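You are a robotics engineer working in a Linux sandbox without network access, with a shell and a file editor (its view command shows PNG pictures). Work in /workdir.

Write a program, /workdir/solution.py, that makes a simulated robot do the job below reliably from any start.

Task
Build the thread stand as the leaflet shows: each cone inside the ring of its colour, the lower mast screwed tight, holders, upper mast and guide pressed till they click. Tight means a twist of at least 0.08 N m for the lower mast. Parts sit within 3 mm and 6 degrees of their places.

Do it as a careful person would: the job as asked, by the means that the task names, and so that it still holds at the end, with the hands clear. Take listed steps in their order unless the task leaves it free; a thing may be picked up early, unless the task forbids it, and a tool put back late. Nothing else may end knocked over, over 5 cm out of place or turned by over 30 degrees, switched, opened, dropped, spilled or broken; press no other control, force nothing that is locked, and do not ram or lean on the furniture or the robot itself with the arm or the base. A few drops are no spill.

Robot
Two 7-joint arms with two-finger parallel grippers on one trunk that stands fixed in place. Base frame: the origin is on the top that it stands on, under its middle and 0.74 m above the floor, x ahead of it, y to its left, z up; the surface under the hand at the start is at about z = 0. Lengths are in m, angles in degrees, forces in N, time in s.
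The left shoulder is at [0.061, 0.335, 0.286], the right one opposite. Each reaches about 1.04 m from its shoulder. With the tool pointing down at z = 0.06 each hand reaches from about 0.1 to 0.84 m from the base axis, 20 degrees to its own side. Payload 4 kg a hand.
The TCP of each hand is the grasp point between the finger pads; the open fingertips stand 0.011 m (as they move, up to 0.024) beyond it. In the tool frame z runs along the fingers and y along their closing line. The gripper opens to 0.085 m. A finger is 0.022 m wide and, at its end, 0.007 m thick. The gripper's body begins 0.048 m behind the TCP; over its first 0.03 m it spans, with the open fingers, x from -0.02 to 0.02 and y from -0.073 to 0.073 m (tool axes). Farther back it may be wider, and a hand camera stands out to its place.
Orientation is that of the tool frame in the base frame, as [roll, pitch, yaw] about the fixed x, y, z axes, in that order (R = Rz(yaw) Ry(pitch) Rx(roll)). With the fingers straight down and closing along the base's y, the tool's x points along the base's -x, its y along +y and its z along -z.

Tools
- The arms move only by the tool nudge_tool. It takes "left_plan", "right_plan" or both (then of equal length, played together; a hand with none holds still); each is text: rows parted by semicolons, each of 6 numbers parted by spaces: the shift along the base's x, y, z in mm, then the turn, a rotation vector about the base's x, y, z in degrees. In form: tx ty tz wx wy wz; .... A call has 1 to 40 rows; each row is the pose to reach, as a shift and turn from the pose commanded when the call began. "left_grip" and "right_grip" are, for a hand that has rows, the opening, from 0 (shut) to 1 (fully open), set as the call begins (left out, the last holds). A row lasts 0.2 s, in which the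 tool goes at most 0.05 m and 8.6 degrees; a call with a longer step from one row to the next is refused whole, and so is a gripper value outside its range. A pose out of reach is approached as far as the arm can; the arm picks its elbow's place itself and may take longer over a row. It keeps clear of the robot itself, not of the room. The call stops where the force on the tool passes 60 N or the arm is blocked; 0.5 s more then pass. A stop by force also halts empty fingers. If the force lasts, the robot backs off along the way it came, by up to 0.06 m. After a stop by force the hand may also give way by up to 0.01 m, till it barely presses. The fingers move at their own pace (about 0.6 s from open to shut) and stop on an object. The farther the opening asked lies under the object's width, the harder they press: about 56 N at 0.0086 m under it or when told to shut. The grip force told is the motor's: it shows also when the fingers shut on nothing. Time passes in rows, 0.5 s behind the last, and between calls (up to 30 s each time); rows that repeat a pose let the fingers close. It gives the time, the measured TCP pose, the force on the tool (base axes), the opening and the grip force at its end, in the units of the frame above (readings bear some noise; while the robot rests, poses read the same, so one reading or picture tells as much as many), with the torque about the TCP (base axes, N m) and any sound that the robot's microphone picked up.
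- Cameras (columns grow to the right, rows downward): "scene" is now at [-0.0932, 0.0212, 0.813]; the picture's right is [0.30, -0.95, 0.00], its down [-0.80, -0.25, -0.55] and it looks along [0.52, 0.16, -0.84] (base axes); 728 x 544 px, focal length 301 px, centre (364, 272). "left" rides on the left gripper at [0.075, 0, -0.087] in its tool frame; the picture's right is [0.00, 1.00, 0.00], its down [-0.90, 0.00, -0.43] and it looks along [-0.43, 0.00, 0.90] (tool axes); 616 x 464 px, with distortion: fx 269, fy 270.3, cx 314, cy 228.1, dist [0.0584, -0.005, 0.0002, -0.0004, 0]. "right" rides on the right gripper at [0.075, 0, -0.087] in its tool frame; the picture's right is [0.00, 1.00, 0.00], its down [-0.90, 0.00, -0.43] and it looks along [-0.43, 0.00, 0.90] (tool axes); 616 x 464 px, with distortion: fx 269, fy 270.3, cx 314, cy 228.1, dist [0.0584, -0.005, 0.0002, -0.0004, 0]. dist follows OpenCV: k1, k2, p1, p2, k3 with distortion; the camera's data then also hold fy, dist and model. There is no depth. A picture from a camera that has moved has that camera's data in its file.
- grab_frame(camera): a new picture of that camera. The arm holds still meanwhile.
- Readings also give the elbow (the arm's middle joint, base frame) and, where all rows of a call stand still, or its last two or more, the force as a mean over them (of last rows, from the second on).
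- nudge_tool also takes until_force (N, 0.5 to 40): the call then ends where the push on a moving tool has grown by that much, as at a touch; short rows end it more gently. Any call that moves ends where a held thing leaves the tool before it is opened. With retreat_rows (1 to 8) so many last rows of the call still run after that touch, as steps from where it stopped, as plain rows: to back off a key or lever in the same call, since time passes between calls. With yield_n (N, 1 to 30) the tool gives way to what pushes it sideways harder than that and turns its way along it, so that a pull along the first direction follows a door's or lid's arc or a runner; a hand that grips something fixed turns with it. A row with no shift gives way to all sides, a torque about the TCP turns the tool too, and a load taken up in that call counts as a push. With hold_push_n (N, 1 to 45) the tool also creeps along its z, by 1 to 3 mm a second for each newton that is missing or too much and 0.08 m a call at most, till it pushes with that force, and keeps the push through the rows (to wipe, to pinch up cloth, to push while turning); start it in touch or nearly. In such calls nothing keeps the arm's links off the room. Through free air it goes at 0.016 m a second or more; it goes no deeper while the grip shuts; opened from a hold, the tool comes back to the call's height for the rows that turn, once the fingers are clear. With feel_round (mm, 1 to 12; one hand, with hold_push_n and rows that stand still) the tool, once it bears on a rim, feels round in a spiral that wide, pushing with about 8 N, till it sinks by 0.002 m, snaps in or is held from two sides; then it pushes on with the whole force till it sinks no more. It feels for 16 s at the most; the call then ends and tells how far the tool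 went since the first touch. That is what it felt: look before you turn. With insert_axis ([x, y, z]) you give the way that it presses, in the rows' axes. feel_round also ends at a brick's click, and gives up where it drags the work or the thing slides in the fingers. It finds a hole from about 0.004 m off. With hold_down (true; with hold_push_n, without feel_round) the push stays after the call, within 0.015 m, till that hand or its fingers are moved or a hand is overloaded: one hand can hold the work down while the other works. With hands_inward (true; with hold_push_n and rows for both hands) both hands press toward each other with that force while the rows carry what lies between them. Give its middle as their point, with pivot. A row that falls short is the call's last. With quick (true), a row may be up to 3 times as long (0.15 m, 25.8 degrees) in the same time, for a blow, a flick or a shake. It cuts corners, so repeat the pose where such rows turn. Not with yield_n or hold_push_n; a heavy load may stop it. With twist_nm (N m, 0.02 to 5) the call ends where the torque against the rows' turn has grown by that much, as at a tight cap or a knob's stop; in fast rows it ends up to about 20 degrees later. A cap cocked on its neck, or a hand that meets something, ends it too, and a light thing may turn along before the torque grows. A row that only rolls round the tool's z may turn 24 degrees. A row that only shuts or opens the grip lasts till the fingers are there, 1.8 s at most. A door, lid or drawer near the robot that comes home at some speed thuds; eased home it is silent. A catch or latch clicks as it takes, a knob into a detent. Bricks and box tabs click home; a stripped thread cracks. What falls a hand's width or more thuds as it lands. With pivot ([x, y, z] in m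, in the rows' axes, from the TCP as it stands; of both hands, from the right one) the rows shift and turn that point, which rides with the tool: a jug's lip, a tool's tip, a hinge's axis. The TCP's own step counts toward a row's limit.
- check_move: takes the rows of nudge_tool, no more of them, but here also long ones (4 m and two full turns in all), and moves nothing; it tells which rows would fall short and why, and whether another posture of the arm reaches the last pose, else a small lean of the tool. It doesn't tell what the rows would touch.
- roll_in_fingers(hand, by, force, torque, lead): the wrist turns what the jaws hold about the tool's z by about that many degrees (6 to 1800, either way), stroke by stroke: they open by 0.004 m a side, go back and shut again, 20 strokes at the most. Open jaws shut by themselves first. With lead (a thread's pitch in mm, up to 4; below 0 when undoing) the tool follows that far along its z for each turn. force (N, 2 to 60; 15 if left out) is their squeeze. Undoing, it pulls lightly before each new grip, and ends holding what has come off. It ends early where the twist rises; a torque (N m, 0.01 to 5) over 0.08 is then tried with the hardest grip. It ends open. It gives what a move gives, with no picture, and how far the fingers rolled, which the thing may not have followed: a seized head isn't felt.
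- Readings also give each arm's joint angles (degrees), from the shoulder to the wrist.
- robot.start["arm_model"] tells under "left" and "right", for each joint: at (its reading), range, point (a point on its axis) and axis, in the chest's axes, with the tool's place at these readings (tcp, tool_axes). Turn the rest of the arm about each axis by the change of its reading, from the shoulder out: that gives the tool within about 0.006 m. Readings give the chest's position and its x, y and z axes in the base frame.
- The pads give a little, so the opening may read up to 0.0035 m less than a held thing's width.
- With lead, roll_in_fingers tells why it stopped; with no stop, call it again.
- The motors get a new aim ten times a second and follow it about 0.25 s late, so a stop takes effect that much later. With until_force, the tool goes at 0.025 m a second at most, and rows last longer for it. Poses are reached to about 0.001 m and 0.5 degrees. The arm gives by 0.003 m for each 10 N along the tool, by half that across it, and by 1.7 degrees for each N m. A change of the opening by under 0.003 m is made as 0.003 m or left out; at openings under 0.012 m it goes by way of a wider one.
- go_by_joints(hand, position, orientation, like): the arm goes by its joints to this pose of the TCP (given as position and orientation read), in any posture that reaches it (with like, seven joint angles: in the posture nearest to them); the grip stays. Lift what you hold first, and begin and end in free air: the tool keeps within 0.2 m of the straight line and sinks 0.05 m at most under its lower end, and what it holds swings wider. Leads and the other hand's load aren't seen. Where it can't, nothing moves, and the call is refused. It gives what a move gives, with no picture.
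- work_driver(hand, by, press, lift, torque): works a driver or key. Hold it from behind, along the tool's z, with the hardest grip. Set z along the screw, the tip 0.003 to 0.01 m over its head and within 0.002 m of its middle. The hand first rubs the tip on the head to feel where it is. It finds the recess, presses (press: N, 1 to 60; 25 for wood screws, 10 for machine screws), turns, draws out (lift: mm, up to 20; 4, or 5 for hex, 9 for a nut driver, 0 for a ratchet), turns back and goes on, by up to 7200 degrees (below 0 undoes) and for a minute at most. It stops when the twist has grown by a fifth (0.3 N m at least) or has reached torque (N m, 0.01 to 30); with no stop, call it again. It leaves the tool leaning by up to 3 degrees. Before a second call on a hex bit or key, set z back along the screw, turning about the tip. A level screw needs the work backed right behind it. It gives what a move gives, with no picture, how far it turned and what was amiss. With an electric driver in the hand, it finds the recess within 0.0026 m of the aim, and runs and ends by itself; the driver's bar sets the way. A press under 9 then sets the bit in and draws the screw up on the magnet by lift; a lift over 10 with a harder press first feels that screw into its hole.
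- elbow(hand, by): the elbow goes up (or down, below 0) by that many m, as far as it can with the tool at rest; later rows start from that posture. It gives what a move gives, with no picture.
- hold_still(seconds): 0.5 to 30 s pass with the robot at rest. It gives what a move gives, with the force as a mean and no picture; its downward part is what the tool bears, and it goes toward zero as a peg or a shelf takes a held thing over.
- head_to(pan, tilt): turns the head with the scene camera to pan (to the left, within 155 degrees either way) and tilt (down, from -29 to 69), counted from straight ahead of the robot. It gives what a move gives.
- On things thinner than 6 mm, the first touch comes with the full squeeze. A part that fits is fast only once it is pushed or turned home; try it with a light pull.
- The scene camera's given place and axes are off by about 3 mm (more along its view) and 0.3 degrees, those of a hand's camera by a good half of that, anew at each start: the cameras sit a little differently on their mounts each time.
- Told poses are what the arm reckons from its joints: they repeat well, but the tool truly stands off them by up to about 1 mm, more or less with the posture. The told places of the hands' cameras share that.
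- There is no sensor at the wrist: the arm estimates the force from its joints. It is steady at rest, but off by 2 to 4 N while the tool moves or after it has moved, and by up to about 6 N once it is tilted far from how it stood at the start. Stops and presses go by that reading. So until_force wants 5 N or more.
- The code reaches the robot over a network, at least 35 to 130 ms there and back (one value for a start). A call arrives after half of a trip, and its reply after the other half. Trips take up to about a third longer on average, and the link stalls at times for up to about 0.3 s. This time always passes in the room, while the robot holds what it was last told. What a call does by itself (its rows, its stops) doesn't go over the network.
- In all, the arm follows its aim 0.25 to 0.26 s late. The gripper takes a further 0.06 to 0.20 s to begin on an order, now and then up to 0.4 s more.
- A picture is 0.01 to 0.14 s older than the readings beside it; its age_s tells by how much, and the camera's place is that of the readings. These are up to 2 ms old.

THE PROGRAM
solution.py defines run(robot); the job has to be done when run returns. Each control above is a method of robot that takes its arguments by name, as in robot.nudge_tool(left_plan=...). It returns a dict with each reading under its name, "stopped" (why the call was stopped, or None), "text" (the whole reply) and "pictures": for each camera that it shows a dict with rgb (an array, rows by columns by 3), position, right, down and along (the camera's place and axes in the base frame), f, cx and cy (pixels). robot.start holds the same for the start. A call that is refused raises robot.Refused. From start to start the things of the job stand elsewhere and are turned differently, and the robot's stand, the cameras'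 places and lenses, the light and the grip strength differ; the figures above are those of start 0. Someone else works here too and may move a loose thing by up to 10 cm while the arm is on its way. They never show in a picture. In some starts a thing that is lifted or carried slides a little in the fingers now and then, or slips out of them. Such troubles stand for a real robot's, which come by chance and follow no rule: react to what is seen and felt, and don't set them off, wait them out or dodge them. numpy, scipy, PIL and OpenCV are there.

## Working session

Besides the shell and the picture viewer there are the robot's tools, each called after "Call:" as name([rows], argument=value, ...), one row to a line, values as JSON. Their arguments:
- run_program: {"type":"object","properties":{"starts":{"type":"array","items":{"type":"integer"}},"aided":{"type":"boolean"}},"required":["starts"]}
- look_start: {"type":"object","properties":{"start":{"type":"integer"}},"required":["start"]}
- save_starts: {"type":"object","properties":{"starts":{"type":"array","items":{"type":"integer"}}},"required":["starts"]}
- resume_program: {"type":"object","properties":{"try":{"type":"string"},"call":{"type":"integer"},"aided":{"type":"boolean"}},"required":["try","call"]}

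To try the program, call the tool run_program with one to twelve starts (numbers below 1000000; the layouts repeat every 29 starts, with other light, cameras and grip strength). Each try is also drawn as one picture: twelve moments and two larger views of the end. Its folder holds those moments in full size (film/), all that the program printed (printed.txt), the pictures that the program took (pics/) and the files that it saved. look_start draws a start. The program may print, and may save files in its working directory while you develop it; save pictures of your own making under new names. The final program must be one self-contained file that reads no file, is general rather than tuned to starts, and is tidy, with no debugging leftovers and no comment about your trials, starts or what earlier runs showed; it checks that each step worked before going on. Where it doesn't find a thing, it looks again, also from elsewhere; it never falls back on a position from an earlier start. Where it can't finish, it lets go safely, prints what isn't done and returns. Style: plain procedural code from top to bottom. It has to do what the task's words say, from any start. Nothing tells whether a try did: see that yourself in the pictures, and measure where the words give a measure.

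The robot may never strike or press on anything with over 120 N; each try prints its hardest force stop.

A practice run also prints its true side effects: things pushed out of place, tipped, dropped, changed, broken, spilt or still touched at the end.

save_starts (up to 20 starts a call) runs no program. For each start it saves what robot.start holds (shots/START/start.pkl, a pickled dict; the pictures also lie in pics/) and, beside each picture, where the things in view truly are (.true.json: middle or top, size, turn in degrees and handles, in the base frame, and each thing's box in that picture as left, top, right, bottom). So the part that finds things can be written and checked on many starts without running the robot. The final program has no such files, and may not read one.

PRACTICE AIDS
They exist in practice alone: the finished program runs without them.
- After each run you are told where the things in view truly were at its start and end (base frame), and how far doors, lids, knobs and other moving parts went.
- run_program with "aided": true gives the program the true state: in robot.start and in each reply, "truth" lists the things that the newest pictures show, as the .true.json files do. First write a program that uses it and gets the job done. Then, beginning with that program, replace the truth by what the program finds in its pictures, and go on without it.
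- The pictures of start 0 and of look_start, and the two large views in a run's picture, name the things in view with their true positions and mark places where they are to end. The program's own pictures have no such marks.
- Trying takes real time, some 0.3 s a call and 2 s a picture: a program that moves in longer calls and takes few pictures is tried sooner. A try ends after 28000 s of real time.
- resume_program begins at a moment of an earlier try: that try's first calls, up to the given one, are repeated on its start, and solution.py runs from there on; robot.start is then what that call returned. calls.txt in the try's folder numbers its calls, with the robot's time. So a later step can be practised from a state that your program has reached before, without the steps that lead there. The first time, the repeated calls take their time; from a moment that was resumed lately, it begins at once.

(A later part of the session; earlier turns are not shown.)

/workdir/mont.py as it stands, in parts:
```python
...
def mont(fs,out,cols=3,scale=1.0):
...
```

```bash
cd /workdir && cat src/d3_find.py src/dev_survey.py src/dev_truth.py src/dev_mech.py; cat dev.py t_find.py
```

```text
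# ---------------------------------------------------------------- finding things

PLAN_CELL = 0.0025
MATERIALS = ("dark", "pale", "grey", "teal", "wood") + COLOURS
# For each kind its material, and the levels at which to look for it when it stands.
LOOKS = {"cup": ("dark", (0.008,)), "holder": ("pale", (0.018, 0.03)), "cone": (None, (0.03, 0.05, 0.075)),
         "upper": ("teal", (0.03, 0.05, 0.07)), "guide": ("teal", (0.018,)), "lower": ("grey", (0.008, 0.018, 0.085)),
         "block": ("wood", (0.008,))}


def material_of(thing):
    return thing.get("colour") or LOOKS[thing["kind"]][0]


def mark_bulk(view):
    """Tells bare table from big things such as leaflets and arms, which may hide parts."""
    scale = view["f"] / view["position"][2]
    bare = (view["class"]["table"] + view["class"]["mat"] * view["open"] > 0.5).astype(np.uint8)
    bare = cv2.morphologyEx(cv2.medianBlur(bare, 3), cv2.MORPH_OPEN, disk(1))
    labels, sizes = cv2.connectedComponentsWithStats(bare, connectivity=4)[1:3]
    view["bare"] = (bare > 0) & (sizes[labels, cv2.CC_STAT_AREA] > (0.12 * scale) ** 2)
    rest = (~view["bare"] & (view["open"] > 0)).astype(np.uint8)
    core = cv2.distanceTransform(rest, cv2.DIST_L2, 3) > 0.045 * scale
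    view["bulk"] = cv2.distanceTransform((~core).astype(np.uint8), cv2.DIST_L2, 3) < 0.045 * scale
    view["plain"] = view["open"] * ~view["bulk"]


def plan_grid(centre, half):
    steps = np.arange(-half, half, PLAN_CELL, dtype=np.float32)
    return np.stack(np.meshgrid(np.float32(centre[0]) + steps, np.float32(centre[1]) + steps, [np.float32(0)], indexing="ij"), -1)[:, :, 0]


def layer(views, grid, height, names, mask):
    """What the views show, on the mean, of each material on a level plane."""
    total, weight = np.zeros((*grid.shape[:2], len(names)), np.float32), np.float32(0.02)
    for view in views:
        u, v, depth = project(view, grid + np.float32(height) * UP.astype(np.float32))
        share = cv2.remap(view[mask], u, v, cv2.INTER_LINEAR) * (0.4 / np.maximum(depth, 0.3)) ** 2 * (depth > 0.05)
        total += share[..., None] * cv2.remap(np.dstack([view["class"][name] for name in names]), u, v, cv2.INTER_LINEAR)
        weight = weight + share
    return dict(zip(names, (total / weight[..., None]).transpose(2, 0, 1).copy()))


def contrast(image, gap, inside, outside, share=0.8):
    """The image's mean where a shape's gap lies in one range, less its mean where it lies in another."""
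    inner, outer = (((gap >= low) & (gap <= high)).astype(np.float32) for low, high in (inside, outside))
    return cv2.filter2D(image, -1, inner / inner.sum() - share * outer / outer.sum())


def peaks(score, count, apart):
    """The cells of the highest local maxima."""
    cells = np.argwhere((score == ndimage.maximum_filter(score, int(2 * apart / PLAN_CELL) + 1)) & (score > 0.08))
    return [tuple(cell) for cell in cells[np.argsort(-score[tuple(cells.T)])][:count]]


def find_base(views, centre, half):
    """The base by its three rings, or None."""
    grid = plan_grid(centre, half)
    colours, gap = layer(views, grid, BASE_TOP, ("warm", "sallow"), "open"), np.linalg.norm(plan_grid((0, 0), 0.0525)[1:, 1:], axis=-1)
    rings = [ramp(contrast(image, gap, (RING_INNER, RING_OUTER), (RING_OUTER + 0.003, 0.047), 1.0), 0, 0.3) ** (1 / 3)
             for image in (colours["warm"], -colours["sallow"], colours["sallow"])]
    yaws = np.arange(0, 360, 4)
    scores = np.array([np.prod([np.roll(ring, -np.round(RING_CIRCLE * heading(yaw + 120 * k)[:2] / PLAN_CELL).astype(int), (0, 1))
                                for k, ring in enumerate(rings)], 0) for yaw in yaws])
    best, found = 0.45, None
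    for cell in peaks(scores.max(0), 5, 0.03):
        base = {"kind": "base", "foot": grid[cell].astype(float), "axis": UP, "yaw": float(yaws[scores[(slice(None), *cell)].argmax()])}
        base = fit_on_table(base, views, built_parts(base))
        worth = min(base_match(base, views), 2 * scores.max(0)[cell])
        if worth > best:
            best, found = worth, base
    return found


def base_match(base, views):
    matches = np.array([edge_match(base, view, built_parts(base)) for view in views])
    return float(matches[:, 0] @ matches[:, 1] / (matches[:, 1].sum() + 20))


def calibrate(views):
    """Finds how each camera sits on its mount, and the base's place, from the rings in all views."""
    cameras = sorted({view["camera"] for view in views})
    for span in (3.0, 2.0, 1.5):
        base, seen = S["base"], []
        for view in views:
            points, at, normals = outline(base, view, built_parts(base))
            if len(points) > 30 and base_match(base, [view]) > (0.3 if span < 3 else -1):
                offsets, weights = edge_offsets(view, at, normals, span)
                seen.append((view, points - base["foot"], at + offsets[:, None] * normals, normals, np.sqrt(weights * 60 / len(points))))
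        if not seen:
            return

        def misfit(x):
            mounts = x[3:].reshape(-1, 6) * [0.0015, 0.0015, 0.002, 0.18, 0.18, 0.18]
            S["mount"].update({camera: mount * (1 if camera in HANDS else 1.8) for camera, mount in zip(cameras, mounts)})
            errors = [x[3:], 0.01 * x[:3]]
            for view, points, found, normals, weights in seen:
                aim_camera(view)
                moved = base["foot"] + 0.001 * np.r_[x[:2], 0] + points @ turn_matrix(x[2] * UP).T
                errors.append(weights * ((pixels(view, moved) - found) * normals).sum(1))
            return np.concatenate(errors)

        x = least_squares(misfit, np.zeros(3 + 6 * len(cameras)), loss="soft_l1", f_scale=1.0, max_nfev=8).x
        misfit(x)
        base.update(shifted(base, np.r_[0.001 * x[:2], 0, 0, 0, x[2]]))
        for view in views:
            aim_camera(view)


def colour_match(thing, view, others=()):
    """The share of the thing's body in the view that shows its material."""
    kind, axes = thing["kind"], axes_of(thing)
    if kind == "block":
        local = lattice(np.linspace(-0.045, 0.045, 10), [-0.014, 0, 0.014], [BLOCK_SIZE[2]])
    else:
        heights = np.linspace(0.15, 0.6 if kind == "cone" else 0.9, 8) * length_of(kind)
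        local = np.vstack([0.45 * radius_at(kind, h) * heading(np.arange(0, 360, 60) + 3000 * h) + h * UP for h in heights])
    at = pixels(view, thing["foot"] + local @ axes.T).T
    shown = sample(view["open"], *at)
    return float(shown @ sample(view["class"][material_of(thing)], *at) / (shown.sum() + 1))


def likeness(thing, views):
    """How well the views that show the thing best bear it out, by edges and by colour."""
    scores = []
    for view in views:
        match, count = edge_match(thing, view)
        if count:
            colour = 1 if thing["kind"] == "lower" and upright(thing) else colour_match(thing, view)
            scores.append(match * min(1, 0.25 + colour) * min(1, count / 50))
    return float(np.mean(sorted(scores + [0.0, 0.0])[-3:]))


def guesses(wanted, lying, layers, grid, free):
    """Rough places of a kind of thing, from the shapes that its material makes on the level planes."""
    kind, material, offsets = wanted["kind"], material_of(wanted), plan_grid((0, 0), 0.075)[1:, 1:]
    if kind == "block" or lying:
        turns, scores = np.arange(0, 180 if kind == "block" else 360, 10), []
        for turn in turns:
            along, aside = offsets @ heading(turn), abs(offsets @ heading(turn + 90))
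            if kind == "block":
                gap, level = np.maximum(abs(along) - BLOCK_SIZE[0] / 2, aside - BLOCK_SIZE[1] / 2), 0.008
            else:
                gap = np.maximum(abs(along) - length_of(kind) / 2, aside - radius_at(kind, along + length_of(kind) / 2))
                level = 0.008 if radius_at(kind, 0.004) < 0.015 else 0.018
            scores.append(contrast(layers[level][material], gap, (-1, -0.002), (0.003, 0.012)))
        scores = np.array(scores)
        found = [(grid[cell].astype(float), float(turns[scores[(slice(None), *cell)].argmax()]))
                 for cell in peaks(scores.max(0) * free, 6, 0.02)]
        if kind == "block":
            return [{**wanted, "foot": middle, "axis": UP, "yaw": turn} for middle, turn in found]
        return [laid_down({**wanted, "yaw": 0.0}, middle, turn + flip) for middle, turn in found for flip in (0, 180)]
    score = np.mean([contrast(layers[level][material], np.linalg.norm(offsets, axis=-1) - radius_at(kind, level),
                              (-1, -0.25 * radius_at(kind, level)), (0.007, 0.016)) for level in LOOKS[kind][1]], 0)
    turns = {"holder": (0, 15, 30, 45), "guide": range(0, 120, 15)}.get(kind, (0,))
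    return [{**wanted, "foot": grid[cell] + height * UP, "axis": UP, "yaw": float(turn)}
            for cell in peaks(score * free, 8 if kind in ("cup", "holder", "lower") else 3, 0.015)
            for turn in turns for height in ((0, BLOCK_SIZE[2]) if kind == "upper" else (0,))]


def views_on(thing, views, count=5):
    """The views that show a thing from nearest and most plainly."""
    middle = thing["foot"] + thing["axis"] * length_of(thing["kind"]) / 2
    probes = middle + lattice([-0.02, 0, 0.02], [-0.02, 0, 0.02], [0.0])
    worth = [sample(view["plain"], *pixels(view, probes).T).mean() ** 2 / np.linalg.norm(view["position"] - middle) ** 2 for view in views]
    return [views[k] for k in np.argsort(worth)[::-1][:count] if worth[k] > 0.3]


def find_things(views, wanted, centre, half):
    """As many of the wanted things as the views show, each with its likeness."""
    grid = plan_grid(centre, half)
    layers = {level: layer(views, grid, level, MATERIALS, "plain") for level in {level for _, levels in LOOKS.values() for level in levels}}
    ground = np.max([sample(view["bare"].astype(np.float32), *project(view, grid)[:2]) for view in views], 0)
    out = np.linalg.norm(grid - S["base"]["foot"], axis=-1)
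    free = ramp(cv2.blur(np.maximum(ground, out < BASE_RADIUS).astype(np.float32), (41, 41)), 0.15, 0.5) * (out > 0.02)
    found, missing = [], list(wanted)
    for lying in (False, True):
        trials = []
        for sort in {(w["kind"], w.get("colour")): w for w in missing}.values():
            for lies in (False, True) if sort["kind"] == "lower" and not lying else (lying,):
                for guess in guesses(sort, lies, layers, grid, free) if not lies or sort["kind"] in LYING_GRIP else []:
                    near = views_on(guess, views)
                    if near:
                        thing = fit_on_table(guess, near[:4], reach=0.008 if sort["kind"] == "cone" else 0.005, height=0.004 if lies else 0.0001)
                        trials.append({**thing, "likeness": likeness(thing, near)})
        S["trials"] += trials
        for thing in sorted(trials, key=lambda t: -t["likeness"]):
            want = next((w for w in missing if (w["kind"], w.get("colour")) == (thing["kind"], thing.get("colour"))), None)
            middle = thing["foot"] + thing["axis"] * length_of(thing["kind"]) / 2
            taken = [other for other in found + built_parts(S["base"]) if "block" not in (other["kind"], thing["kind"])]
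            if want and thing["likeness"] > 0.4 and rod_gap(middle[None], [r for t in taken for r in rods_of(t)])[0] > 0.002:
                found.append(thing)
                missing = [w for w in missing if w is not want]
    return found, missing


def map_room(views):
    """Maps what else stands about: all below the tallest thing's height that no view has seen through."""
    cells = np.stack(np.meshgrid(*[np.float32(low) + CELL * np.arange(n, dtype=np.float32) for low, n in zip(GRID_LOW, GRID_SHAPE)],
                                 indexing="ij"), -1)
    through, ground = np.zeros(GRID_SHAPE, bool), np.zeros(GRID_SHAPE[:2], bool)
    for view in views:
        known = np.zeros(view["bare"].shape, np.uint8)
        for thing in S["things"]:
            for a, b, radius in rods_of(thing):
                across = axes_of({"axis": unit(b - a), "yaw": 0.0})
                rim = (radius + 0.006) * heading(np.arange(0, 360, 30)) @ across.T
                if project(view, a)[2] > 0.1:
                    fill_hull(known, view, np.vstack([a + rim - 0.005 * across[:, 2], b + rim + 0.005 * across[:, 2]]))
        clear = np.pad(view["bare"] | (known > 0) & (view["plain"] > 0), 1).astype(np.uint8)
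        margin = cv2.distanceTransform(clear, cv2.DIST_L2, 3)[1:-1, 1:-1].copy()
        u, v, depth = project(view, cells)
        seen = (sample(margin, u, v) * depth > 0.006 * view["f"]) & (depth > 0.03)
        through |= seen
        ground |= seen[:, :, 0]
    rods = [rod for thing in S["things"] for rod in rods_of(thing)] + fixed_rods()
    plan = cells[:, :, 0].astype(float)
    owned = np.min([rod_gap(plan + height * UP, rods) for height in (0.0, 0.095)], 0) < 0.014
    occupied = ~through & ~(ground | owned)[..., None] & (cells[..., 2] < TALLEST)
    occupied &= ndimage.binary_opening(occupied.any(-1), np.ones((2, 2)))[..., None]
    S["room"] = CELL * (ndimage.distance_transform_edt(~occupied) - ndimage.distance_transform_edt(occupied))
    S["ground"] = CELL * (ndimage.distance_transform_edt(ground | owned) - 1)
import json
def snap(c):
    r=S['robot'].grab_frame(camera=c);S['jl'].append((c[0],S['reading'].get(c+'_joint angles',[0]*7)[2],round(S['reading']['time_s'])))
    S['log'].append(r['truth'])
def run(robot):
    S.update(robot=robot,reading=dict(robot.start),parked={h:False for h in HANDS},things=[],jl=[],log=[robot.start['truth']])
    read_arm_model(robot.start);S['aim']={h:measured(h) for h in HANDS}
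    occ=np.zeros(GRID_SHAPE,bool);occ[:,:,:27]=True
    S['room']=ndimage.distance_transform_edt(~occ)*CELL-CELL/2-ndimage.distance_transform_edt(occ)*CELL
    c=np.array([t for t in robot.start['truth'] if t['name']=='thread stand base'][0]['centre'])*[1,1,0]
    t0=time.time()
    park('left');park('right');snap('scene')
    ang=bearing(c)+np.arange(30,390,60)
    look_over([c]+[c+0.33*heading(a) for a in ang],[bearing(c)]+list(ang),[0.33,0.37])
    json.dump(S['log'],open('truth.json','w'));print('real',time.time()-t0)
import time
def truth_things(tr):
    names={'cone cup':'cup','cone holder':'holder','lower mast':'lower','upper mast':'upper','thread guide':'guide','thread stand base':'base','peg block':'block'}
    S['things']=[];occ=np.zeros(GRID_SHAPE,bool)
    G=np.stack(np.meshgrid(*[GRID_LOW[k]+CELL*np.arange(GRID_SHAPE[k]) for k in range(3)],indexing='ij'),-1)
    for t in tr:
        c=np.array(t['centre']);n=t['name']
        if 'leaflet' in n:
            d=G-c;a=d@heading(t['yaw']);b=d@heading(t['yaw']+90)
            occ|=(abs(a)<0.21)&(abs(b)<0.097)&(G[...,2]<0.27);continue
        kind='cone' if 'thread cone' in n else names.get(n)
        if not kind: continue
        th={'kind':kind,'foot':np.array([c[0],c[1],t['foot_top_z'][0] if not t['tilt'] else 0]),'axis':UP.copy(),'yaw':t['yaw']}
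        if kind=='cone': th['colour']=n.split()[0]
        if kind=='base': th['yaw']-=90;S['base']=th
        S['things'].append(th)
    S['room']=ndimage.distance_transform_edt(~occ)*CELL-CELL/2
    S['ground']=ndimage.distance_transform_edt(~occ[:,:,0])*CELL-CELL/2
def say(tag,r,hand):
    extra={k:v for k,v in r.items() if not any(k.startswith(p) for p in ('left_','right_','chest','head','pictures','text','truth','time_s','left joints','right joints'))}
    extra={k:(str(v)[:60] if k=='stopped' else v) for k,v in extra.items() if v and not k.startswith('stopped in')}
    print('%6.1f'%S['reading']['time_s'],tag,np.round(1000*pose_of(hand)[:3],1),np.round(pose_of(hand)[3:],1),'F',r.get(hand+'_force'),'T',r.get(hand+'_wrist_torque'),'w',r.get(hand+'_gripper_width'),r.get(hand+'_finger_force'),extra or '')
def snap(c):
    r=S['robot'].grab_frame(camera=c);S['truth']=r['truth']
    return r
NAMES={'cup':'cone cup','holder':'cone holder','lower':'lower mast','upper':'upper mast','guide':'thread guide','cone':'thread cone','base':'stand base'}
def truth_of(kind,near):
    c=[t for t in S['truth'] if NAMES[kind] in t['name']]
    return min(c,key=lambda t:np.linalg.norm(np.array(t['centre'][:2])-near[:2])) if c else None
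def tsay(tag,kind,near):
    t=truth_of(kind,near);b=truth_of('base',near)
    print('   truth',tag,t and (t['centre'],t['yaw'],t['tilt'],t['foot_top_z']),'base',b and (b['centre'][:2],b['yaw']))
def pick(hand,th,poses):
    use(hand,th['foot']);w=grip_of(th)[2];wo=min(w+0.016,0.085)
    for q in poses[:6]:
        way=way_out(q)
        if travel(hand,way[-1],wo,then=[q]): break
    else: raise Trouble('no route')
    snap(hand);tsay('pre',th['kind'],th['foot'])
    t=truth_of(th['kind'],th['foot'])
    if th['kind']!='lower' or upright(th):
        c=np.array(t['centre']);
        if th['kind']=='guide': th['yaw']=t['yaw']-90;c-=0.015*heading(th['yaw'])
        if np.linalg.norm(c[:2]-th['foot'][:2])>0.015: th['foot'][:2]=c[:2];print('moved');return None
        th['foot'][:2]=c[:2];q=grip_poses(th,[q[3]],q[4])[0];way=way_out(q)
    q[3]=pose_of(hand)[3]+wrap(q[3]-pose_of(hand)[3]);way=way_out(q)
    say('down',follow(hand,[way[2],way[0]],step=0.015),hand)
    snap(hand)
    say('grip',set_opening(hand,w-UNDER[th['kind']]),hand)
    held=in_hand(th,*measured(hand));held['foot'][1]=0
    snap(hand)
    say('lift',follow(hand,[way[2],way[4]],step=0.015),hand)
    return held
UNDER={'cup':0.004,'holder':0.008,'cone':0.004,'lower':0.01,'upper':0.01,'guide':0.01}
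def carry(hand,th,held,goal):
    poses,worth=placings(hand,held,goal,[th])
    for q in poses[:6]:
        way=way_off(q,goal)
        if travel(hand,way[-1],skip=[th],load=load_balls(held),then=[q]): break
    else: raise Trouble('no route')
    q[3]=pose_of(hand)[3]+wrap(q[3]-pose_of(hand)[3])
    return q
def set_down(hand,th,held,goal):
    q=carry(hand,th,held,goal);way=way_off(q,goal)
    follow(hand,[way[2],raised(q,0.01)],step=0.015);snap(hand)
    say('touch',follow(hand,[raised(q,-0.005)],step=0.002,until_force=6),hand)
    say('open',set_opening(hand,held['width']+0.016),hand)
    follow(hand,[way[2],way[4]],step=0.015)
    th.update(foot=goal['foot'].copy(),axis=goal['axis'].copy())
    if upright(th): th['yaw']=bearing(frame(q)@held['mark'])
    snap(hand);tsay('set',th['kind'],th['foot'])
def fit(hand,th,held,seat):
    q=carry(hand,th,held,seat);kind=th['kind']
    print('seat z',round(1000*q[2],1))
    say('hover',follow(hand,[raised(q,seat['entry']+0.006)],step=0.01),hand)
    snap(hand);tsay('hover',kind,seat['foot'])
    r=follow(hand,[raised(q,-0.004)],step=0.003,until_force=8);say('down',r,hand)
    snap(hand);tsay('down',kind,seat['foot'])
    if pose_of(hand)[2]-q[2]>seat['entry']-0.004 and kind!='cone':
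        r=command('nudge_tool',**{hand+'_plan':'0 0 0 0 0 0;0 0 0 0 0 0;0 0 0 0 0 0'},hold_push_n=10,feel_round=4);S['aim'][hand]=measured(hand);say('feel',r,hand);print(r['text'][:400])
        q[:2]=pose_of(hand)[:2]
        r=follow(hand,[raised(q,-0.004)],step=0.003,until_force=8);say('down',r,hand)
        snap(hand);tsay('felt',kind,seat['foot'])
    if kind=='lower':
        for k in range(2):
            r=command('roll_in_fingers',hand,by=1800,force=25,torque=0.15,lead=1.25);say('roll',r,hand);print(r['text'][:300])
            snap(hand);tsay('rolled',kind,seat['foot'])
            if 'twist' in str(r['stopped']) or 'tight' in r['text']: break
    elif kind in('holder','upper','guide'):
        q[:2]=pose_of(hand)[:2]
        r=follow(hand,[raised(q,-0.016)],step=0.002,until_force=40);say('press',r,hand)
        snap(hand);tsay('pressed',kind,seat['foot'])
    say('open',set_opening(hand,held['width']+0.014),hand)
    follow(hand,[raised(pose_of(hand),0.06)],step=0.02)
    th.update(foot=seat['foot'].copy(),axis=UP.copy(),fitted=True)
    snap(hand);tsay('end',kind,seat['foot'])
def install(th,seat):
    for _ in range(6):
        t0=time.time();worth,hand,poses,goal=next_move(th,seat)
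        print('PLAN',th['kind'],hand,round(worth,4),np.round(poses[0],3),np.round(goal['foot'],3),np.round(goal['axis'],2),round(time.time()-t0,1))
        held=pick(hand,th,poses)
        if held is None: continue
        if goal is seat: return fit(hand,th,held,seat)
        set_down(hand,th,held,goal)
def run(robot):
    S.update(robot=robot,reading=dict(robot.start),parked={h:False for h in HANDS})
    read_arm_model(robot.start);S['aim']={h:measured(h) for h in HANDS}
    truth_things(robot.start['truth'])
    S['base']['foot'][:2]=[0.2838,-0.1373];S['base']['yaw']=178.7
    of=lambda k:[t for t in S['things'] if t['kind']==k]
    m=of('lower')[0]
    m['foot']=np.array([0.4305,-0.380,0.0115]);m['axis']=unit([-0.0896,0.0433,0.0105])
    g=of('guide')[0];g['yaw']-=90;g['foot']-=0.015*heading(g['yaw'])
    b=S['base'];seat=lambda kind,foot,entry,on:{'kind':kind,'foot':foot,'axis':UP,'yaw':b['yaw'],'entry':entry,'on':on}
    install(m,seat('lower',b['foot']+BASE_TOP*UP,0.012,[b]))
    for k,t in enumerate(of('cup')): install(t,seat('cup',spindle(k),0.051,[b]))
    for k,t in enumerate(of('holder')): install(t,seat('holder',spindle(k)+0.003*UP,0.048,[b,of('cup')[k]]))
    for k,c in enumerate(COLOURS): install([t for t in of('cone') if t['colour']==c][0],seat('cone',spindle(k)+0.006*UP,0.046,[b,of('cup')[k],of('holder')[k]]))
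    install(of('upper')[0],seat('upper',b['foot']+0.101*UP,0.014,[m,b]))
    install(g,seat('guide',b['foot']+0.175*UP,0.011,[of('upper')[0]]))
import sys,glob,json,time,pickle,os
sys.path.insert(0,'/workdir')
import cam
from mont import mont
for f in ['a_head','b_arm','c_room','d1_camera','d2_fit','d3_find','e_grasp','f_survey']:
    if os.path.exists('/workdir/src/%s.py'%f): exec(compile(open('/workdir/src/%s.py'%f).read(),f,'exec'))
np.set_printoptions(precision=4,suppress=True,linewidth=170)
def reset(start=3):
    S.clear();st=pickle.load(open('/workdir/shots/%d/start.pkl'%(start%29),'rb'))
    S.update(reading=dict(st),mount={c:np.zeros(6) for c in HANDS+('scene',)},things=[],built=[],sightings=[]);S['table colour']={};read_arm_model(st)
CA=np.array([[0,1,0],[-0.902,0,-0.431],[-0.431,0,0.902]])
def load_view(path,width=0.0853):
    c=cam.load(path);name=path[:-4].split('_')[-1]
    if name in HANDS:
        A=np.array([c['right'],c['down'],c['along']]);axes=Rotation.from_matrix(A.T@CA).as_matrix()
        S['reading'][name+'_position']=c['position']-axes@[0.075,0,-0.087]
        S['reading'][name+'_orientation']=Rotation.from_matrix(axes).as_euler('xyz',degrees=True);S['reading'][name+'_gripper_width']=width
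    v=make_view(name,c);v['path']=path;return v
def pics(run): return [f for f in sorted(glob.glob(run+'/pics/*.png')) if not f.split('/')[-1].startswith('000')]
def bgr(v): return v['rgb'][:,:,::-1].astype(np.uint8).copy()
PAL={'table':(0,90,140),'grey':(160,160,160),'dark':(-100,-100,-100),'red':(0,0,255),'blue':(255,0,0),'yellow':(0,255,255),'teal':(255,255,0),'mat':(0,140,0),'wood':(140,0,100)}
def classes(v):
    im=sum(v['class'][k][...,None]*np.array(c) for k,c in PAL.items())*v['open'][...,None]
    return np.clip(im,0,255).astype(np.uint8)
def draw(v,things,box=None,s=4,others=(),gain=1.2):
    pts=[outline(t,v,others)[1] for t in things];pts=np.vstack(pts) if pts else np.zeros((0,2))
    if box is None:
        c=pixels(v,things[0]['foot']+things[0]['axis']*length_of(things[0]['kind'])/2);h=int(464/s)
        box=(int(np.clip(c[0]-h/2,0,616-h)),int(np.clip(c[1]-h/2,0,464-h)),h,h)
    im=cam.crop({'rgb':v['rgb']},*box,s,0,None,gain)
    for p in pts:
        x,y=int((p[0]-box[0]+.5)*s),int((p[1]-box[1]+.5)*s)
        if 0<=x<im.shape[1]-1 and 0<=y<im.shape[0]-1: im[y:y+2,x:x+2]=(0,255,0)
    return im
def sheet(ims,out,cols):
    h=max(i.shape[0] for i in ims);w=max(i.shape[1] for i in ims)
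    ims=[np.pad(i,((0,h-i.shape[0]),(0,w-i.shape[1]),(0,0))) for i in ims]
    while len(ims)%cols: ims.append(ims[0]*0)
    cv2.imwrite(out,np.vstack([np.hstack(ims[k:k+cols]) for k in range(0,len(ims),cols)]))
def T(kind,x,y,z=0,yaw=0,axis=UP,**k): return dict(kind=kind,foot=np.array([x,y,z],float),axis=unit(axis),yaw=yaw,**k)
exec(open('dev.py').read())
WANT=[{'kind':k} for k in ['block','lower','upper','guide']+['cup']*3+['holder']*3]+[{'kind':'cone','colour':c} for c in COLOURS]
NAMES={'cup':'cone cup','holder':'cone holder','lower':'lower mast','upper':'upper mast','guide':'thread guide','cone':'thread cone','base':'stand base','block':'peg block'}
def err(t,tr):
    c=[x for x in tr if (t.get('colour','')+' '+NAMES[t['kind']]).strip() in x['name']]
    m=t['foot']+t['axis']*length_of(t['kind'])/2
    if t['kind']=='guide': c=[{**x,'centre':np.array(x['centre'])-0.015*heading(x['yaw']-90)} for x in c]
    n=2 if t['kind'] in('base','block') else 3
    return 1000*min([np.linalg.norm((m-x['centre'])[:n]) for x in c]+[9])
def go(run,show=False):
    start=int(run.split('start')[-1]);reset(start);S['trials']=[]
    log=json.load(open(run+'/truth.json'));tr={}
    tr=[x for l in log[1:] for x in l if 'size' in x]
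    t0=time.time();views=[load_view(p) for p in pics(run)]
    b=find_base(views[:1],(0.35,0),0.6);e0=b and (round(err(b,tr),1),round(base_match(b,views[:1]),2))
    b=S['base']=find_base(views,b['foot'] if b else (0.35,0),0.15 if b else 0.6);t1=time.time()
    calibrate(views);t2=time.time()
    found,missing=find_things(views,WANT,b['foot'],0.6);t3=time.time()
    S['things']=[b]+found;map_room(views);t4=time.time()
    false={}
    for t in S['trials']:
        if err(t,tr)>12: false[t['kind']]=max(false.get(t['kind'],0),round(t['likeness'],2))
    print(run[5:],'base',e0,round(err(b,tr),1),round(base_match(b,views),2),'t %.0f %.0f %.0f %.0f'%(t1-t0,t2-t1,t3-t2,t4-t3),'MISSING' if missing else '',missing or '')
    print('   ',' '.join('%s %.2f/%.0f'%(t['kind'][:3],t['likeness'],err(t,tr)) for t in sorted(found,key=lambda t:t['kind'])),'| false',false)
    pickle.dump({k:S[k] for k in ('things','room','ground','mount')},open('tmp/world_%d.pkl'%start,'wb'))
    return views
if __name__=='__main__':
    for r in sys.argv[1:]: go(r)
```

```bash
cd /workdir; ls runs; cut -c1-230 runs/012_start3/printed.txt | head -90
```

```text
002_start1
004_start3
005_start3
006_start3
007_start3
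008_start3
009_start0
009_start24
010_start16
010_start24
010_start8
011_start1
011_start11
011_start16
011_start18
011_start2
011_start20
011_start21
011_start22
011_start27
011_start4
011_start6
011_start7
012_start3
PLAN lower right 0.0028 [ 3.86000e-01 -3.58000e-01  3.10000e-02  3.34207e+02  0.00000e+00] [0.207 0.015 0.012] [ 0.87  0.5  -0.05] 34.6
   truth pre ([0.385, -0.358, 0.016], -102.0, 84, [-0.005, 0.038]) base ([0.283, -0.137], -91.0)
  47.9 down [ 385.3 -358.3   30.7] [-25.8   0.2] F [-0.1, 0.7, 0.2] T [-0.04, -0.11, 0.2] w 0.0312 0.1 
  49.7 grip [ 385.5 -358.5   30.9] [-25.8   0.1] F [0.0, 0.4, 0.3] T [-0.06, -0.09, 0.2] w 0.0149 48.3 
  51.3 lift [ 385.6 -357.9   95.9] [-25.8   0.2] F [0.6, -0.5, -1.5] T [0.14, 0.19, -0.15] w 0.0149 48.3 
  62.3 touch [252.5  41.   25.7] [209.9  -8.9] F [-0.2, -0.2, 1.5] T [0.03, -0.11, 0.18] w 0.0149 48.5 {'stopped': 'stopped in row 7 (right hand): the force on the tool changed'}
  64.1 open [252.5  41.   25.7] [209.9  -9. ] F [-0.2, 0.2, 0.8] T [0.0, -0.13, 0.17] w 0.0312 0.1 
   truth set ([0.251, 0.041, 0.01], 111.0, 93, [-0.01, 0.029]) base ([0.283, -0.137], -91.0)
PLAN lower left 0.0054 [ 2.56e-01  4.30e-02  2.80e-02  2.10e+02 -3.50e+01] [0.25 0.04 0.  ] [0. 0. 1.] 0.5
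   truth pre ([0.251, 0.041, 0.01], 111.0, 93, [-0.01, 0.029]) base ([0.283, -0.137], -91.0)
  87.5 down [255.7  43.5  27.7] [209.9 -35.2] F [-0.1, 0.1, 1.6] T [0.16, -0.04, -0.15] w 0.0312 0.1 
  89.3 grip [255.7  43.3  27.5] [209.9 -35.2] F [-0.3, 0.4, 2.2] T [0.11, -0.03, -0.13] w 0.0149 49.8 
  91.1 lift [280.7  58.4  84.5] [209.9 -34.9] F [-0.2, -0.3, 0.2] T [-0.04, -0.12, -0.17] w 0.0149 50.2 
  98.7 touch [237.9  25.5  54.3] [230.1  57.3] F [-0.3, -1.1, -0.9] T [0.12, -0.16, -0.14] w 0.0149 50.2 {'stopped': 'stopped in row 8 (left hand): the force on the tool changed '}
 100.4 open [237.9  25.4  54.3] [230.   57.3] F [-0.3, -1.2, -1.2] T [0.1, -0.15, -0.14] w 0.0312 0.0 
   truth set ([0.249, 0.039, 0.05], -150.0, 0, [0.0, 0.099]) base ([0.283, -0.137], -91.0)
PLAN lower right 0.0075 [2.5e-01 4.0e-02 8.4e-02 6.0e+01 0.0e+00] [ 0.284 -0.137  0.016] [0. 0. 1.] 0.1
   truth pre ([0.249, 0.039, 0.05], -150.0, 0, [0.0, 0.099]) base ([0.283, -0.137], -91.0)
 125.2 down [249.2  38.7  84.4] [59.7  0.4] F [0.7, -0.9, 0.5] T [0.14, 0.08, 0.02] w 0.0312 0.1 
 127.1 grip [249.4  39.6  84.4] [59.7 -0.1] F [0.6, -1.1, 0.3] T [0.27, -0.01, 0.01] w 0.0149 51.4 
 128.7 lift [249.4  39.  149.1] [60.2 -0.1] F [-0.6, 0.3, -1.2] T [0.08, -0.12, -0.23] w 0.0149 51.1 
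seat z 100.4
 131.2 hover [ 285.  -136.7  118.3] [39.8 -0. ] F [0.1, -0.5, -1.1] T [0.0, 0.11, -0.01] w 0.0149 51.2 
   truth hover ([0.285, -0.138, 0.083], -170.0, 0, [0.034, 0.133]) base ([0.283, -0.137], -91.0)
 132.9 down [ 285.3 -137.   112.1] [39.8  0.1] F [0.3, -0.6, -0.9] T [0.08, 0.13, 0.04] w 0.0149 51.2 {'stopped': 'stopped in row 5 (right hand): the force on the tool changed'}
   truth down ([0.285, -0.138, 0.077], -170.0, 0, [0.028, 0.127]) base ([0.283, -0.137], -91.0)
 138.8 feel [ 283.6 -136.7  105.3] [39.4 -0.2] F [0.3, -1.3, -0.8] T [0.2, -0.02, 0.01] w 0.0149 51.2 {'stopped': 'stopped in row 3 (right hand): it sank and bears again, or i', 'the right tool went since the first touch': [-0.000
time_s: 138.8
left_position: [-0.032, 0.584, 0.3599]
left_orientation: [-179.9, -0.2, 110.2]
left_force: [-0.8, 0.1, 0.5]
left_mean force: [-0.84, 0.22, 0.43]
left_wrist_torque: [-0.14, -0.02, -0.1]
left_gripper_width: 0.0312
left_finger_force: 0.1
left_joint angles: [-105.0, -6.1, 4.5, 102.4, 0.6, 83.5, -0.8]
left_elbow: [0.0662, 0.2861, 0.7041]
right_position: [0.2836, -0.1367, 0.1053]
right_ori
 139.9 down [ 283.6 -136.7  105.3] [39.6 -0.2] F [0.2, -0.6, -0.9] T [0.14, -0.05, -0.04] w 0.0149 51.1 {'stopped': 'stopped in row 3 (right hand): the force on the tool changed'}
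   truth felt ([0.283, -0.137, 0.071], -171.0, 0, [0.021, 0.12]) base ([0.283, -0.137], -91.0)
 204.5 roll [ 283.2 -137.2  102. ] [159.5  -0.6] F [-0.1, -0.4, 0.2] T [0.05, -0.14, -0.04] w 0.0223 0.1 {'fingers rolled': 960.0, 'strokes': 6}
time_s: 204.5
left_position: [-0.0319, 0.584, 0.3599]
left_orientation: [-179.9, -0.2, 110.2]
left_force: [-0.7, 0.2, 0.5]
left_mean force: [-0.66, 0.18, 0.47]
left_wrist_torque: [-0.17, 0.01, -0.1]
left_gripper_width: 0.0312
left_finger_force: 0.0
left_joint angles: [-104.9, -6.1, 4.5, 102.4, 0.6, 
   truth rolled ([0.283, -0.137, 0.067], -52.0, 0, [0.018, 0.117]) base ([0.283, -0.137], -91.0)
 256.4 roll [ 283.1 -137.1   99.2] [-87.5  -0. ] F [0.3, 0.1, -0.6] T [0.04, 0.03, -0.06] w 0.0223 0.0 {'stopped': 'the twist at the wrist rose to the torque asked for', 'fingers rolled': 476.0, 'strokes': 5}
time_s: 256.4
left_position: [-0.0319, 0.584, 0.3599]
left_orientation: [-179.9, -0.2, 110.2]
left_force: [-0.5, 0.2, 0.4]
left_mean force: [-0.5, 0.11, 0.45]
left_wrist_torque: [-0.16, 0.02, -0.1]
left_gripper_width: 0.0312
left_finger_force: 0.1
left_joint angles: [-104.9, -6.1, 4.6, 102.4, 0.6, 8
   truth rolled ([0.283, -0.137, 0.066], -165.0, 0, [0.016, 0.115]) base ([0.283, -0.137], -91.0)
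 258.0 open [ 283.1 -137.1   99.1] [-87.5  -0. ] F [0.3, 0.1, -0.6] T [0.03, 0.01, -0.07] w 0.0293 0.1 
   truth end ([0.283, -0.137, 0.066], -165.0, 0, [0.016, 0.115]) base ([0.283, -0.137], -91.0)
PLAN cup left 0.0067 [3.19e-01 1.29e-01 2.10e-02 3.20e+02 0.00e+00] [ 0.224 -0.136  0.016] [0. 0. 1.] 0.2
   truth pre ([0.319, 0.129, 0.006], -60.0, 0, [0.0, 0.012]) base ([0.283, -0.137], -91.0)
 281.8 down [319.1 129.3  20.6] [-39.8  -0.1] F [0.0, 0.4, 1.0] T [-0.12, 0.01, -0.05] w 0.0732 0.1 
 283.6 grip [319.1 129.3  21. ] [-39.8  -0.2] F [-0.3, 0.0, 1.3] T [-0.08, -0.02, -0.04] w 0.0581 32.0 
 285.5 lift [319.2 129.5  86.6] [-39.8  -0.2] F [0.5, -0.1, -0.4] T [-0.12, 0.2, -0.24] w 0.0581 32.0 
seat z 37.0
 288.6 hover [ 223.7 -135.2   93.9] [-40.2  -0.1] F [0.4, -0.3, 0.1] T [-0.16, 0.19, -0.04] w 0.0581 31.9 
   truth hover ([0.224, -0.135, 0.079], -61.0, 0, [0.073, 0.085]) base ([0.283, -0.137], -91.0)
 293.7 down [ 223.6 -135.8   36.9] [-39.8  -0.1] F [-1.0, 0.2, 3.0] T [-0.03, 0.0, -0.15] w 0.0581 32.3 {'stopped': 'stopped in row 21 (left hand): the force on the tool changed'}
   truth down ([0.224, -0.136, 0.022], -60.0, 0, [0.016, 0.028]) base ([0.283, -0.137], -91.0)
 295.3 open [ 223.6 -135.8   36.9] [-39.8  -0.1] F [-0.6, -0.1, 2.4] T [-0.01, -0.02, -0.15] w 0.0708 0.1 
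   truth end ([0.224, -0.136, 0.022], -60.0, 0, [0.016, 0.028]) base ([0.283, -0.137], -91.0)
PLAN cup right 0.0063 [1.33e-01 4.50e-02 2.10e-02 7.00e+01 0.00e+00] [ 0.313 -0.19   0.016] [0. 0. 1.] 0.2
   truth pre ([0.133, 0.045, 0.006], -134.0, 0, [0.0, 0.012]) base ([0.283, -0.137], -91.0)
 320.7 down [132.3  45.1  21.1] [69.9  0. ] F [-0.8, -1.0, 0.5] T [0.16, -0.15, 0.0] w 0.0737 0.1 
 322.8 grip [133.1  45.1  21.4] [70.4 -0. ] F [-0.7, -1.3, 0.2] T [0.19, -0.19, -0.01] w 0.0581 31.4 
 324.4 lift [133.2  45.2  86.6] [70.4 -0. ] F [-0.9, -0.4, -1.1] T [0.12, -0.12, -0.2] w 0.0581 31.4 
seat z 37.4
 328.6 hover [ 312.6 -189.9   94.4] [79.7 -0.2] F [-0.4, 0.1, 0.3] T [0.08, -0.24, 0.02] w 0.0581 31.6 
   truth hover ([0.312, -0.19, 0.079], -124.0, 0, [0.073, 0.085]) base ([0.283, -0.137], -91.0)
 333.6 down [ 312.4 -189.9   37.3] [79.7 -0.1] F [-0.4, -1.1, 1.2] T [0.17, -0.11, 0.03] w 0.0581 31.1 {'stopped': 'stopped in row 21 (right hand): the force on the tool change'}
   truth down ([0.313, -0.19, 0.022], -124.0, 0, [0.016, 0.028]) base ([0.283, -0.137], -91.0)
 335.2 open [ 312.4 -189.9   37.3] [79.7 -0.1] F [0.0, -0.7, 0.7] T [0.14, -0.1, 0.02] w 0.0708 0.1 
   truth end ([0.313, -0.19, 0.022], -124.0, 0, [0.016, 0.028]) base ([0.283, -0.137], -91.0)
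PLAN cup left 0.0068 [3.41e-01 2.30e-02 2.10e-02 2.90e+02 0.00e+00] [ 0.315 -0.086  0.016] [0. 0. 1.] 0.2
```

View /workdir/start0/pics/000_scene.png

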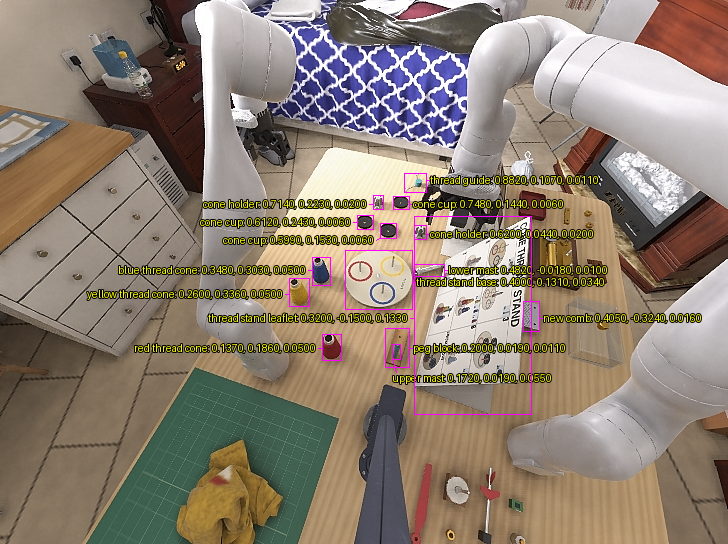

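```bash
cd /workdir && grep -v '^left_\|^right_\|^time_s' runs/012_start3/printed.txt | sed -n '76,200p' | grep -v 'truth pre\|open \|lift \|truth end\|PLAN' | sed -e 's/ T \[[^]]*\]//' -e "s/base (.*//" -e "s/stopped in row//" | cut -c1-170; cat mont.py; ls runs/012_start3/pics/*.png | wc -l
```

```text
seat z 58.0
 398.5 hover [ 223.  -135.7  111.7] [20. -0.] F [-0.5, -0.2, -0.4] w 0.036 55.1 
   truth hover ([0.224, -0.135, 0.092], 140.0, 0, [0.072, 0.112]) 
 401.5 down [ 222.6 -136.3   84.1] [20.  -0.1] F [-1.4, 0.0, -0.6] w 0.036 54.7 {'stopped': ' 12 (right hand): the force on the tool change'}
   truth down ([0.224, -0.136, 0.065], 140.0, 1, [0.044, 0.086]) 
 406.5 press [ 222.2 -136.2   58.9] [20.1 -0.1] F [-1.2, -0.4, 1.4] w 0.036 54.6 {'stopped': ' 22 (right hand): the force on the tool change', 'heard': 'snap'}
 413.6 down [145.7 189.3  38.3] [46.8  0.2] F [-0.5, 0.3, 0.0] w 0.0497 0.1 
 415.4 grip [146.1 189.2  38.6] [46.8  0.2] F [-0.3, 0.2, 0.2] w 0.0365 55.6 
seat z 57.6
 422.5 hover [ 312.6 -189.8  110.9] [89.9  0.3] F [-0.9, -0.3, 0.4] w 0.0365 55.1 
   truth hover ([0.313, -0.191, 0.092], 150.0, 0, [0.072, 0.112]) 
 425.6 down [ 312.1 -189.2   82.1] [90.   0.1] F [-1.3, 0.4, -1.3] w 0.0365 55.6 {'stopped': ' 12 (right hand): the force on the tool change'}
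   truth down ([0.312, -0.19, 0.063], 150.0, 1, [0.043, 0.084]) 
 430.4 press [ 311.4 -188.7   58.7] [90.1  0.3] F [-2.7, 1.0, 1.9] w 0.0365 56.0 {'stopped': ' 21 (right hand): the force on the tool change', 'heard': 'snap'}
 441.0 down [408.2 211.3  38.5] [131.1  -0. ] F [-0.8, -0.3, 0.0] w 0.0499 0.1 
 442.8 grip [407.6 210.6  39.3] [131.1  -0. ] F [-0.8, 0.2, -0.2] w 0.036 54.4 
seat z 58.3
 448.8 hover [314.2 -86.6 112.5] [30.1 -0.1] F [-1.6, -0.8, -0.4] w 0.036 54.6 
   truth hover ([0.315, -0.086, 0.093], -149.0, 0, [0.073, 0.113]) 
 451.8 down [313.7 -86.6  84.9] [30.1 -0.1] F [-1.7, 0.1, -1.3] w 0.036 54.9 {'stopped': ' 12 (right hand): the force on the tool change'}
   truth down ([0.315, -0.086, 0.065], -149.0, 1, [0.045, 0.086]) 
 457.0 press [313.2 -86.4  59.2] [30.1 -0.1] F [-2.1, -0.1, 0.3] w 0.036 55.1 {'stopped': ' 22 (right hand): the force on the tool change', 'heard': 'snap'}
 464.4 down [ 361.5 -460.8   92.1] [-20.1   0.2] F [-1.5, -1.0, 0.1] w 0.0557 0.1 
 466.5 grip [ 361.6 -460.9   92. ] [-20.1   0.1] F [-1.4, -1.0, 0.4] w 0.0377 9.4 
seat z 114.0
 473.0 hover [ 224.2 -136.   165.3] [39.8  0.3] F [-0.9, -1.2, 0.1] w 0.0377 9.9 
   truth hover ([0.223, -0.137, 0.123], 115.0, 0, [0.073, 0.174]) 
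 477.7 down [ 225.  -136.   111.9] [39.8 -0. ] F [0.2, 0.6, 0.3] w 0.0377 10.0 {'stopped': ' 19 (right hand): the force on the tool change'}
   truth down ([0.224, -0.136, 0.07], 115.0, 0, [0.02, 0.12]) 
 489.1 down [ 452.7 -479.1   91.5] [250.3   0.3] F [-0.6, 0.9, 0.2] w 0.0545 0.1 
 490.9 grip [ 452.6 -478.9   91.4] [249.8  -0.3] F [-1.0, 0.1, 0.2] w 0.0384 16.3 
seat z 113.4
 498.0 hover [ 312.7 -190.4  165.6] [-20.   -0.2] F [-0.8, -1.6, -0.9] w 0.0384 16.4 
   truth hover ([0.312, -0.19, 0.124], 119.0, 0, [0.074, 0.174]) 
 502.4 down [ 313.  -190.3  111.6] [-20.   -0.7] F [-0.5, -1.8, 5.4] w 0.0384 16.5 
   truth down ([0.313, -0.19, 0.07], 119.0, 0, [0.02, 0.12]) 
 510.8 down [ 164.4 -366.7   87.3] [-20.1  30.1] F [-1.1, -0.9, 1.4] w 0.0569 0.1 
 513.2 grip [ 163.6 -366.6   87.1] [-20.1  30. ] F [-0.5, -0.3, 1.7] w 0.0401 26.3 
 524.2 touch [211.   64.6  87.1] [70. 30.] F [-0.2, 0.0, 0.7] w 0.0401 27.0 {'stopped': ' 8 (right hand): the force on the tool changed'}
   truth set ([0.209, 0.059, 0.05], 5.0, 0, [0.0, 0.1]) 
 532.9 down [208.5  59.   91.6] [70.2 -0.1] F [-0.8, 0.8, 0.0] w 0.0559 0.1 
 534.5 grip [209.7  59.4  91.9] [70.2 -0.1] F [-0.6, 0.6, 0.0] w 0.0389 20.5 
seat z 113.9
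 540.5 hover [315.8 -85.9 165.7] [40.   0.1] F [-0.8, 0.6, -0.2] w 0.0389 20.9 
   truth hover ([0.315, -0.086, 0.124], -25.0, 0, [0.074, 0.174]) 
 544.9 down [315.6 -86.  111.9] [40.  -0.2] F [-1.0, -0.1, 5.4] w 0.0389 20.5 
   truth down ([0.315, -0.086, 0.07], -25.0, 0, [0.02, 0.12]) 
 555.4 down [ 334.7 -346.7   85.1] [0. 0.] F [0.1, 0.7, 0.7] w 0.0312 0.0 
 557.2 grip [ 334.7 -346.6   85.3] [ 0.  -0.1] F [0.4, 0.6, 0.8] w 0.0149 49.3 
seat z 174.3
 564.5 hover [ 283.6 -137.   193.9] [40.1 -0.1] F [-0.5, 0.3, 0.8] w 0.0149 49.6 
   truth hover ([0.284, -0.137, 0.164], -40.0, 0, [0.121, 0.207]) 
 566.7 down [ 283.1 -137.6  175.6] [40.1 -0.1] F [-1.6, -0.3, 2.0] w 0.0149 49.9 {'stopped': ' 8 (right hand): the force on the tool changed'}
   truth down ([0.284, -0.137, 0.145], -40.0, 0, [0.102, 0.188]) 
 569.1 press [ 283.1 -136.8  172.5] [40.  -0.1] F [-8.9, -8.0, 38.9] w 0.0149 49.0 {'heard': 'snap'}
 588.7 down [342.3 347.   35.2] [10.  -0.1] F [1.3, -0.5, 1.9] w 0.0413 0.1 
 590.5 grip [342.3 347.   35.5] [10.  -0.2] F [1.5, -0.5, 2.1] w 0.0259 51.5 
seat z 210.5
 596.5 hover [ 283.3 -137.   228. ] [-31.3   0. ] F [0.6, -0.5, 1.6] w 0.0259 50.9 
   truth hover ([0.291, -0.151, 0.203], 29.0, 0, [0.192, 0.215]) 
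 598.9 down [ 283.2 -136.9  213.1] [-31.3  -0. ] F [-0.5, -0.4, 2.5] w 0.0259 51.0 {'stopped': ' 8 (left hand): the force on the tool changed '}
   truth down ([0.291, -0.151, 0.189], 29.0, 0, [0.177, 0.2]) 
 601.5 press [ 282.6 -137.3  211.7] [-31.4  -0.8] F [-4.6, 7.0, 31.5] w 0.0259 51.7 {'heard': 'snap'}
import cv2,glob,numpy as np,sys
def mont(fs,out,cols=3,scale=1.0):
    im=[]
    for f in fs:
        i=cv2.imread(f) if isinstance(f,str) else f
        i=cv2.resize(i,(int(616*scale),int(464*scale)),interpolation=cv2.INTER_AREA) if (i.shape[1]!=616 or scale!=1) else i
        if isinstance(f,str): cv2.putText(i,f.split('/')[-1][:-4],(3,15),0,0.5,(0,255,255),1)
        im.append(i)
    while len(im)%cols: im.append(im[0]*0)
    cv2.imwrite(out,np.vstack([np.hstack(im[k:k+cols]) for k in range(0,len(im),cols)]))
if __name__=='__main__':
    fs=[f for f in sorted(glob.glob(sys.argv[1]+'/pics/*.png')) if not f.split('/')[-1].startswith('000')]
    a,b=int(sys.argv[2]),int(sys.argv[3])
    print(len(fs),[f.split('/')[-1] for f in fs[a:b]])
    mont(fs[a:b],sys.argv[4],int(sys.argv[5]) if len(sys.argv)>5 else 3,float(sys.argv[6]) if len(sys.argv)>6 else 1)
98
```

```bash
cd /workdir && ls runs/012_start3/pics/*.png | sed 's/.*\///' | tr '\n' ' '; head -30 runs/012_start3/calls.txt | cut -c1-150
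```

```text
000_left.png 000_right.png 000_scene.png 011_right.png 013_right.png 015_right.png 022_right.png 027_right.png 036_left.png 039_left.png 041_left.png 047_left.png 052_left.png 061_right.png 063_right.png 065_right.png 071_right.png 073_right.png 077_right.png 080_right.png 083_right.png 086_right.png 094_left.png 096_left.png 098_left.png 104_left.png 106_left.png 109_left.png 117_right.png 119_right.png 121_right.png 127_right.png 129_right.png 132_right.png 140_left.png 142_left.png 144_left.png 149_left.png 151_left.png 154_left.png 162_right.png 164_right.png 167_right.png 172_right.png 174_right.png 176_right.png 179_right.png 182_right.png 184_right.png 187_right.png 192_right.png 194_right.png 196_right.png 199_right.png 203_right.png 205_right.png 207_right.png 212_right.png 214_right.png 216_right.png 219_right.png 223_right.png 225_right.png 227_right.png 232_right.png 234_right.png 237_right.png 241_right.png 243_right.png 245_right.png 250_right.png 252_right.png 255_right.png 258_right.png 260_right.png 263_right.png 268_right.png 272_right.png 275_right.png 277_right.png 279_right.png 285_right.png 287_right.png 290_right.png 293_right.png 295_right.png 297_right.png 302_right.png 304_right.png 307_right.png 310_right.png 317_left.png 319_left.png 321_left.png 326_left.png 328_left.png 331_left.png 334_left.png 1 30.0 s check_move
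2 31.8 s nudge_tool
3 38.4 s go_by_joints
4 38.4 s check_move
5 38.5 s check_move
6 38.5 s check_move
7 46.3 s nudge_tool
8 46.3 s grab_frame
9 47.9 s nudge_tool
10 48.0 s grab_frame
11 49.7 s nudge_tool
12 49.8 s grab_frame
13 51.3 s nudge_tool
14 51.4 s check_move
15 58.8 s nudge_tool
16 60.3 s nudge_tool
17 60.4 s grab_frame
18 62.3 s nudge_tool
19 64.1 s nudge_tool
20 65.6 s nudge_tool
21 65.7 s grab_frame
22 66.2 s check_move
23 68.2 s nudge_tool
24 74.5 s go_by_joints
25 82.1 s go_by_joints
26 82.1 s check_move
27 85.9 s nudge_tool
28 85.9 s grab_frame
29 87.5 s nudge_tool
30 87.5 s grab_frame
```

```bash
cd /workdir && python3 -c "
from mont import mont
p='runs/012_start3/pics/'
mont([p+f+'.png' for f in ['011_right','015_right','047_left','071_right','094_left','104_left','162_right','172_right','241_right','250_right','302_right','326_left']],'tmp/m.png',4,0.72)"
```

```text
(no output)
```

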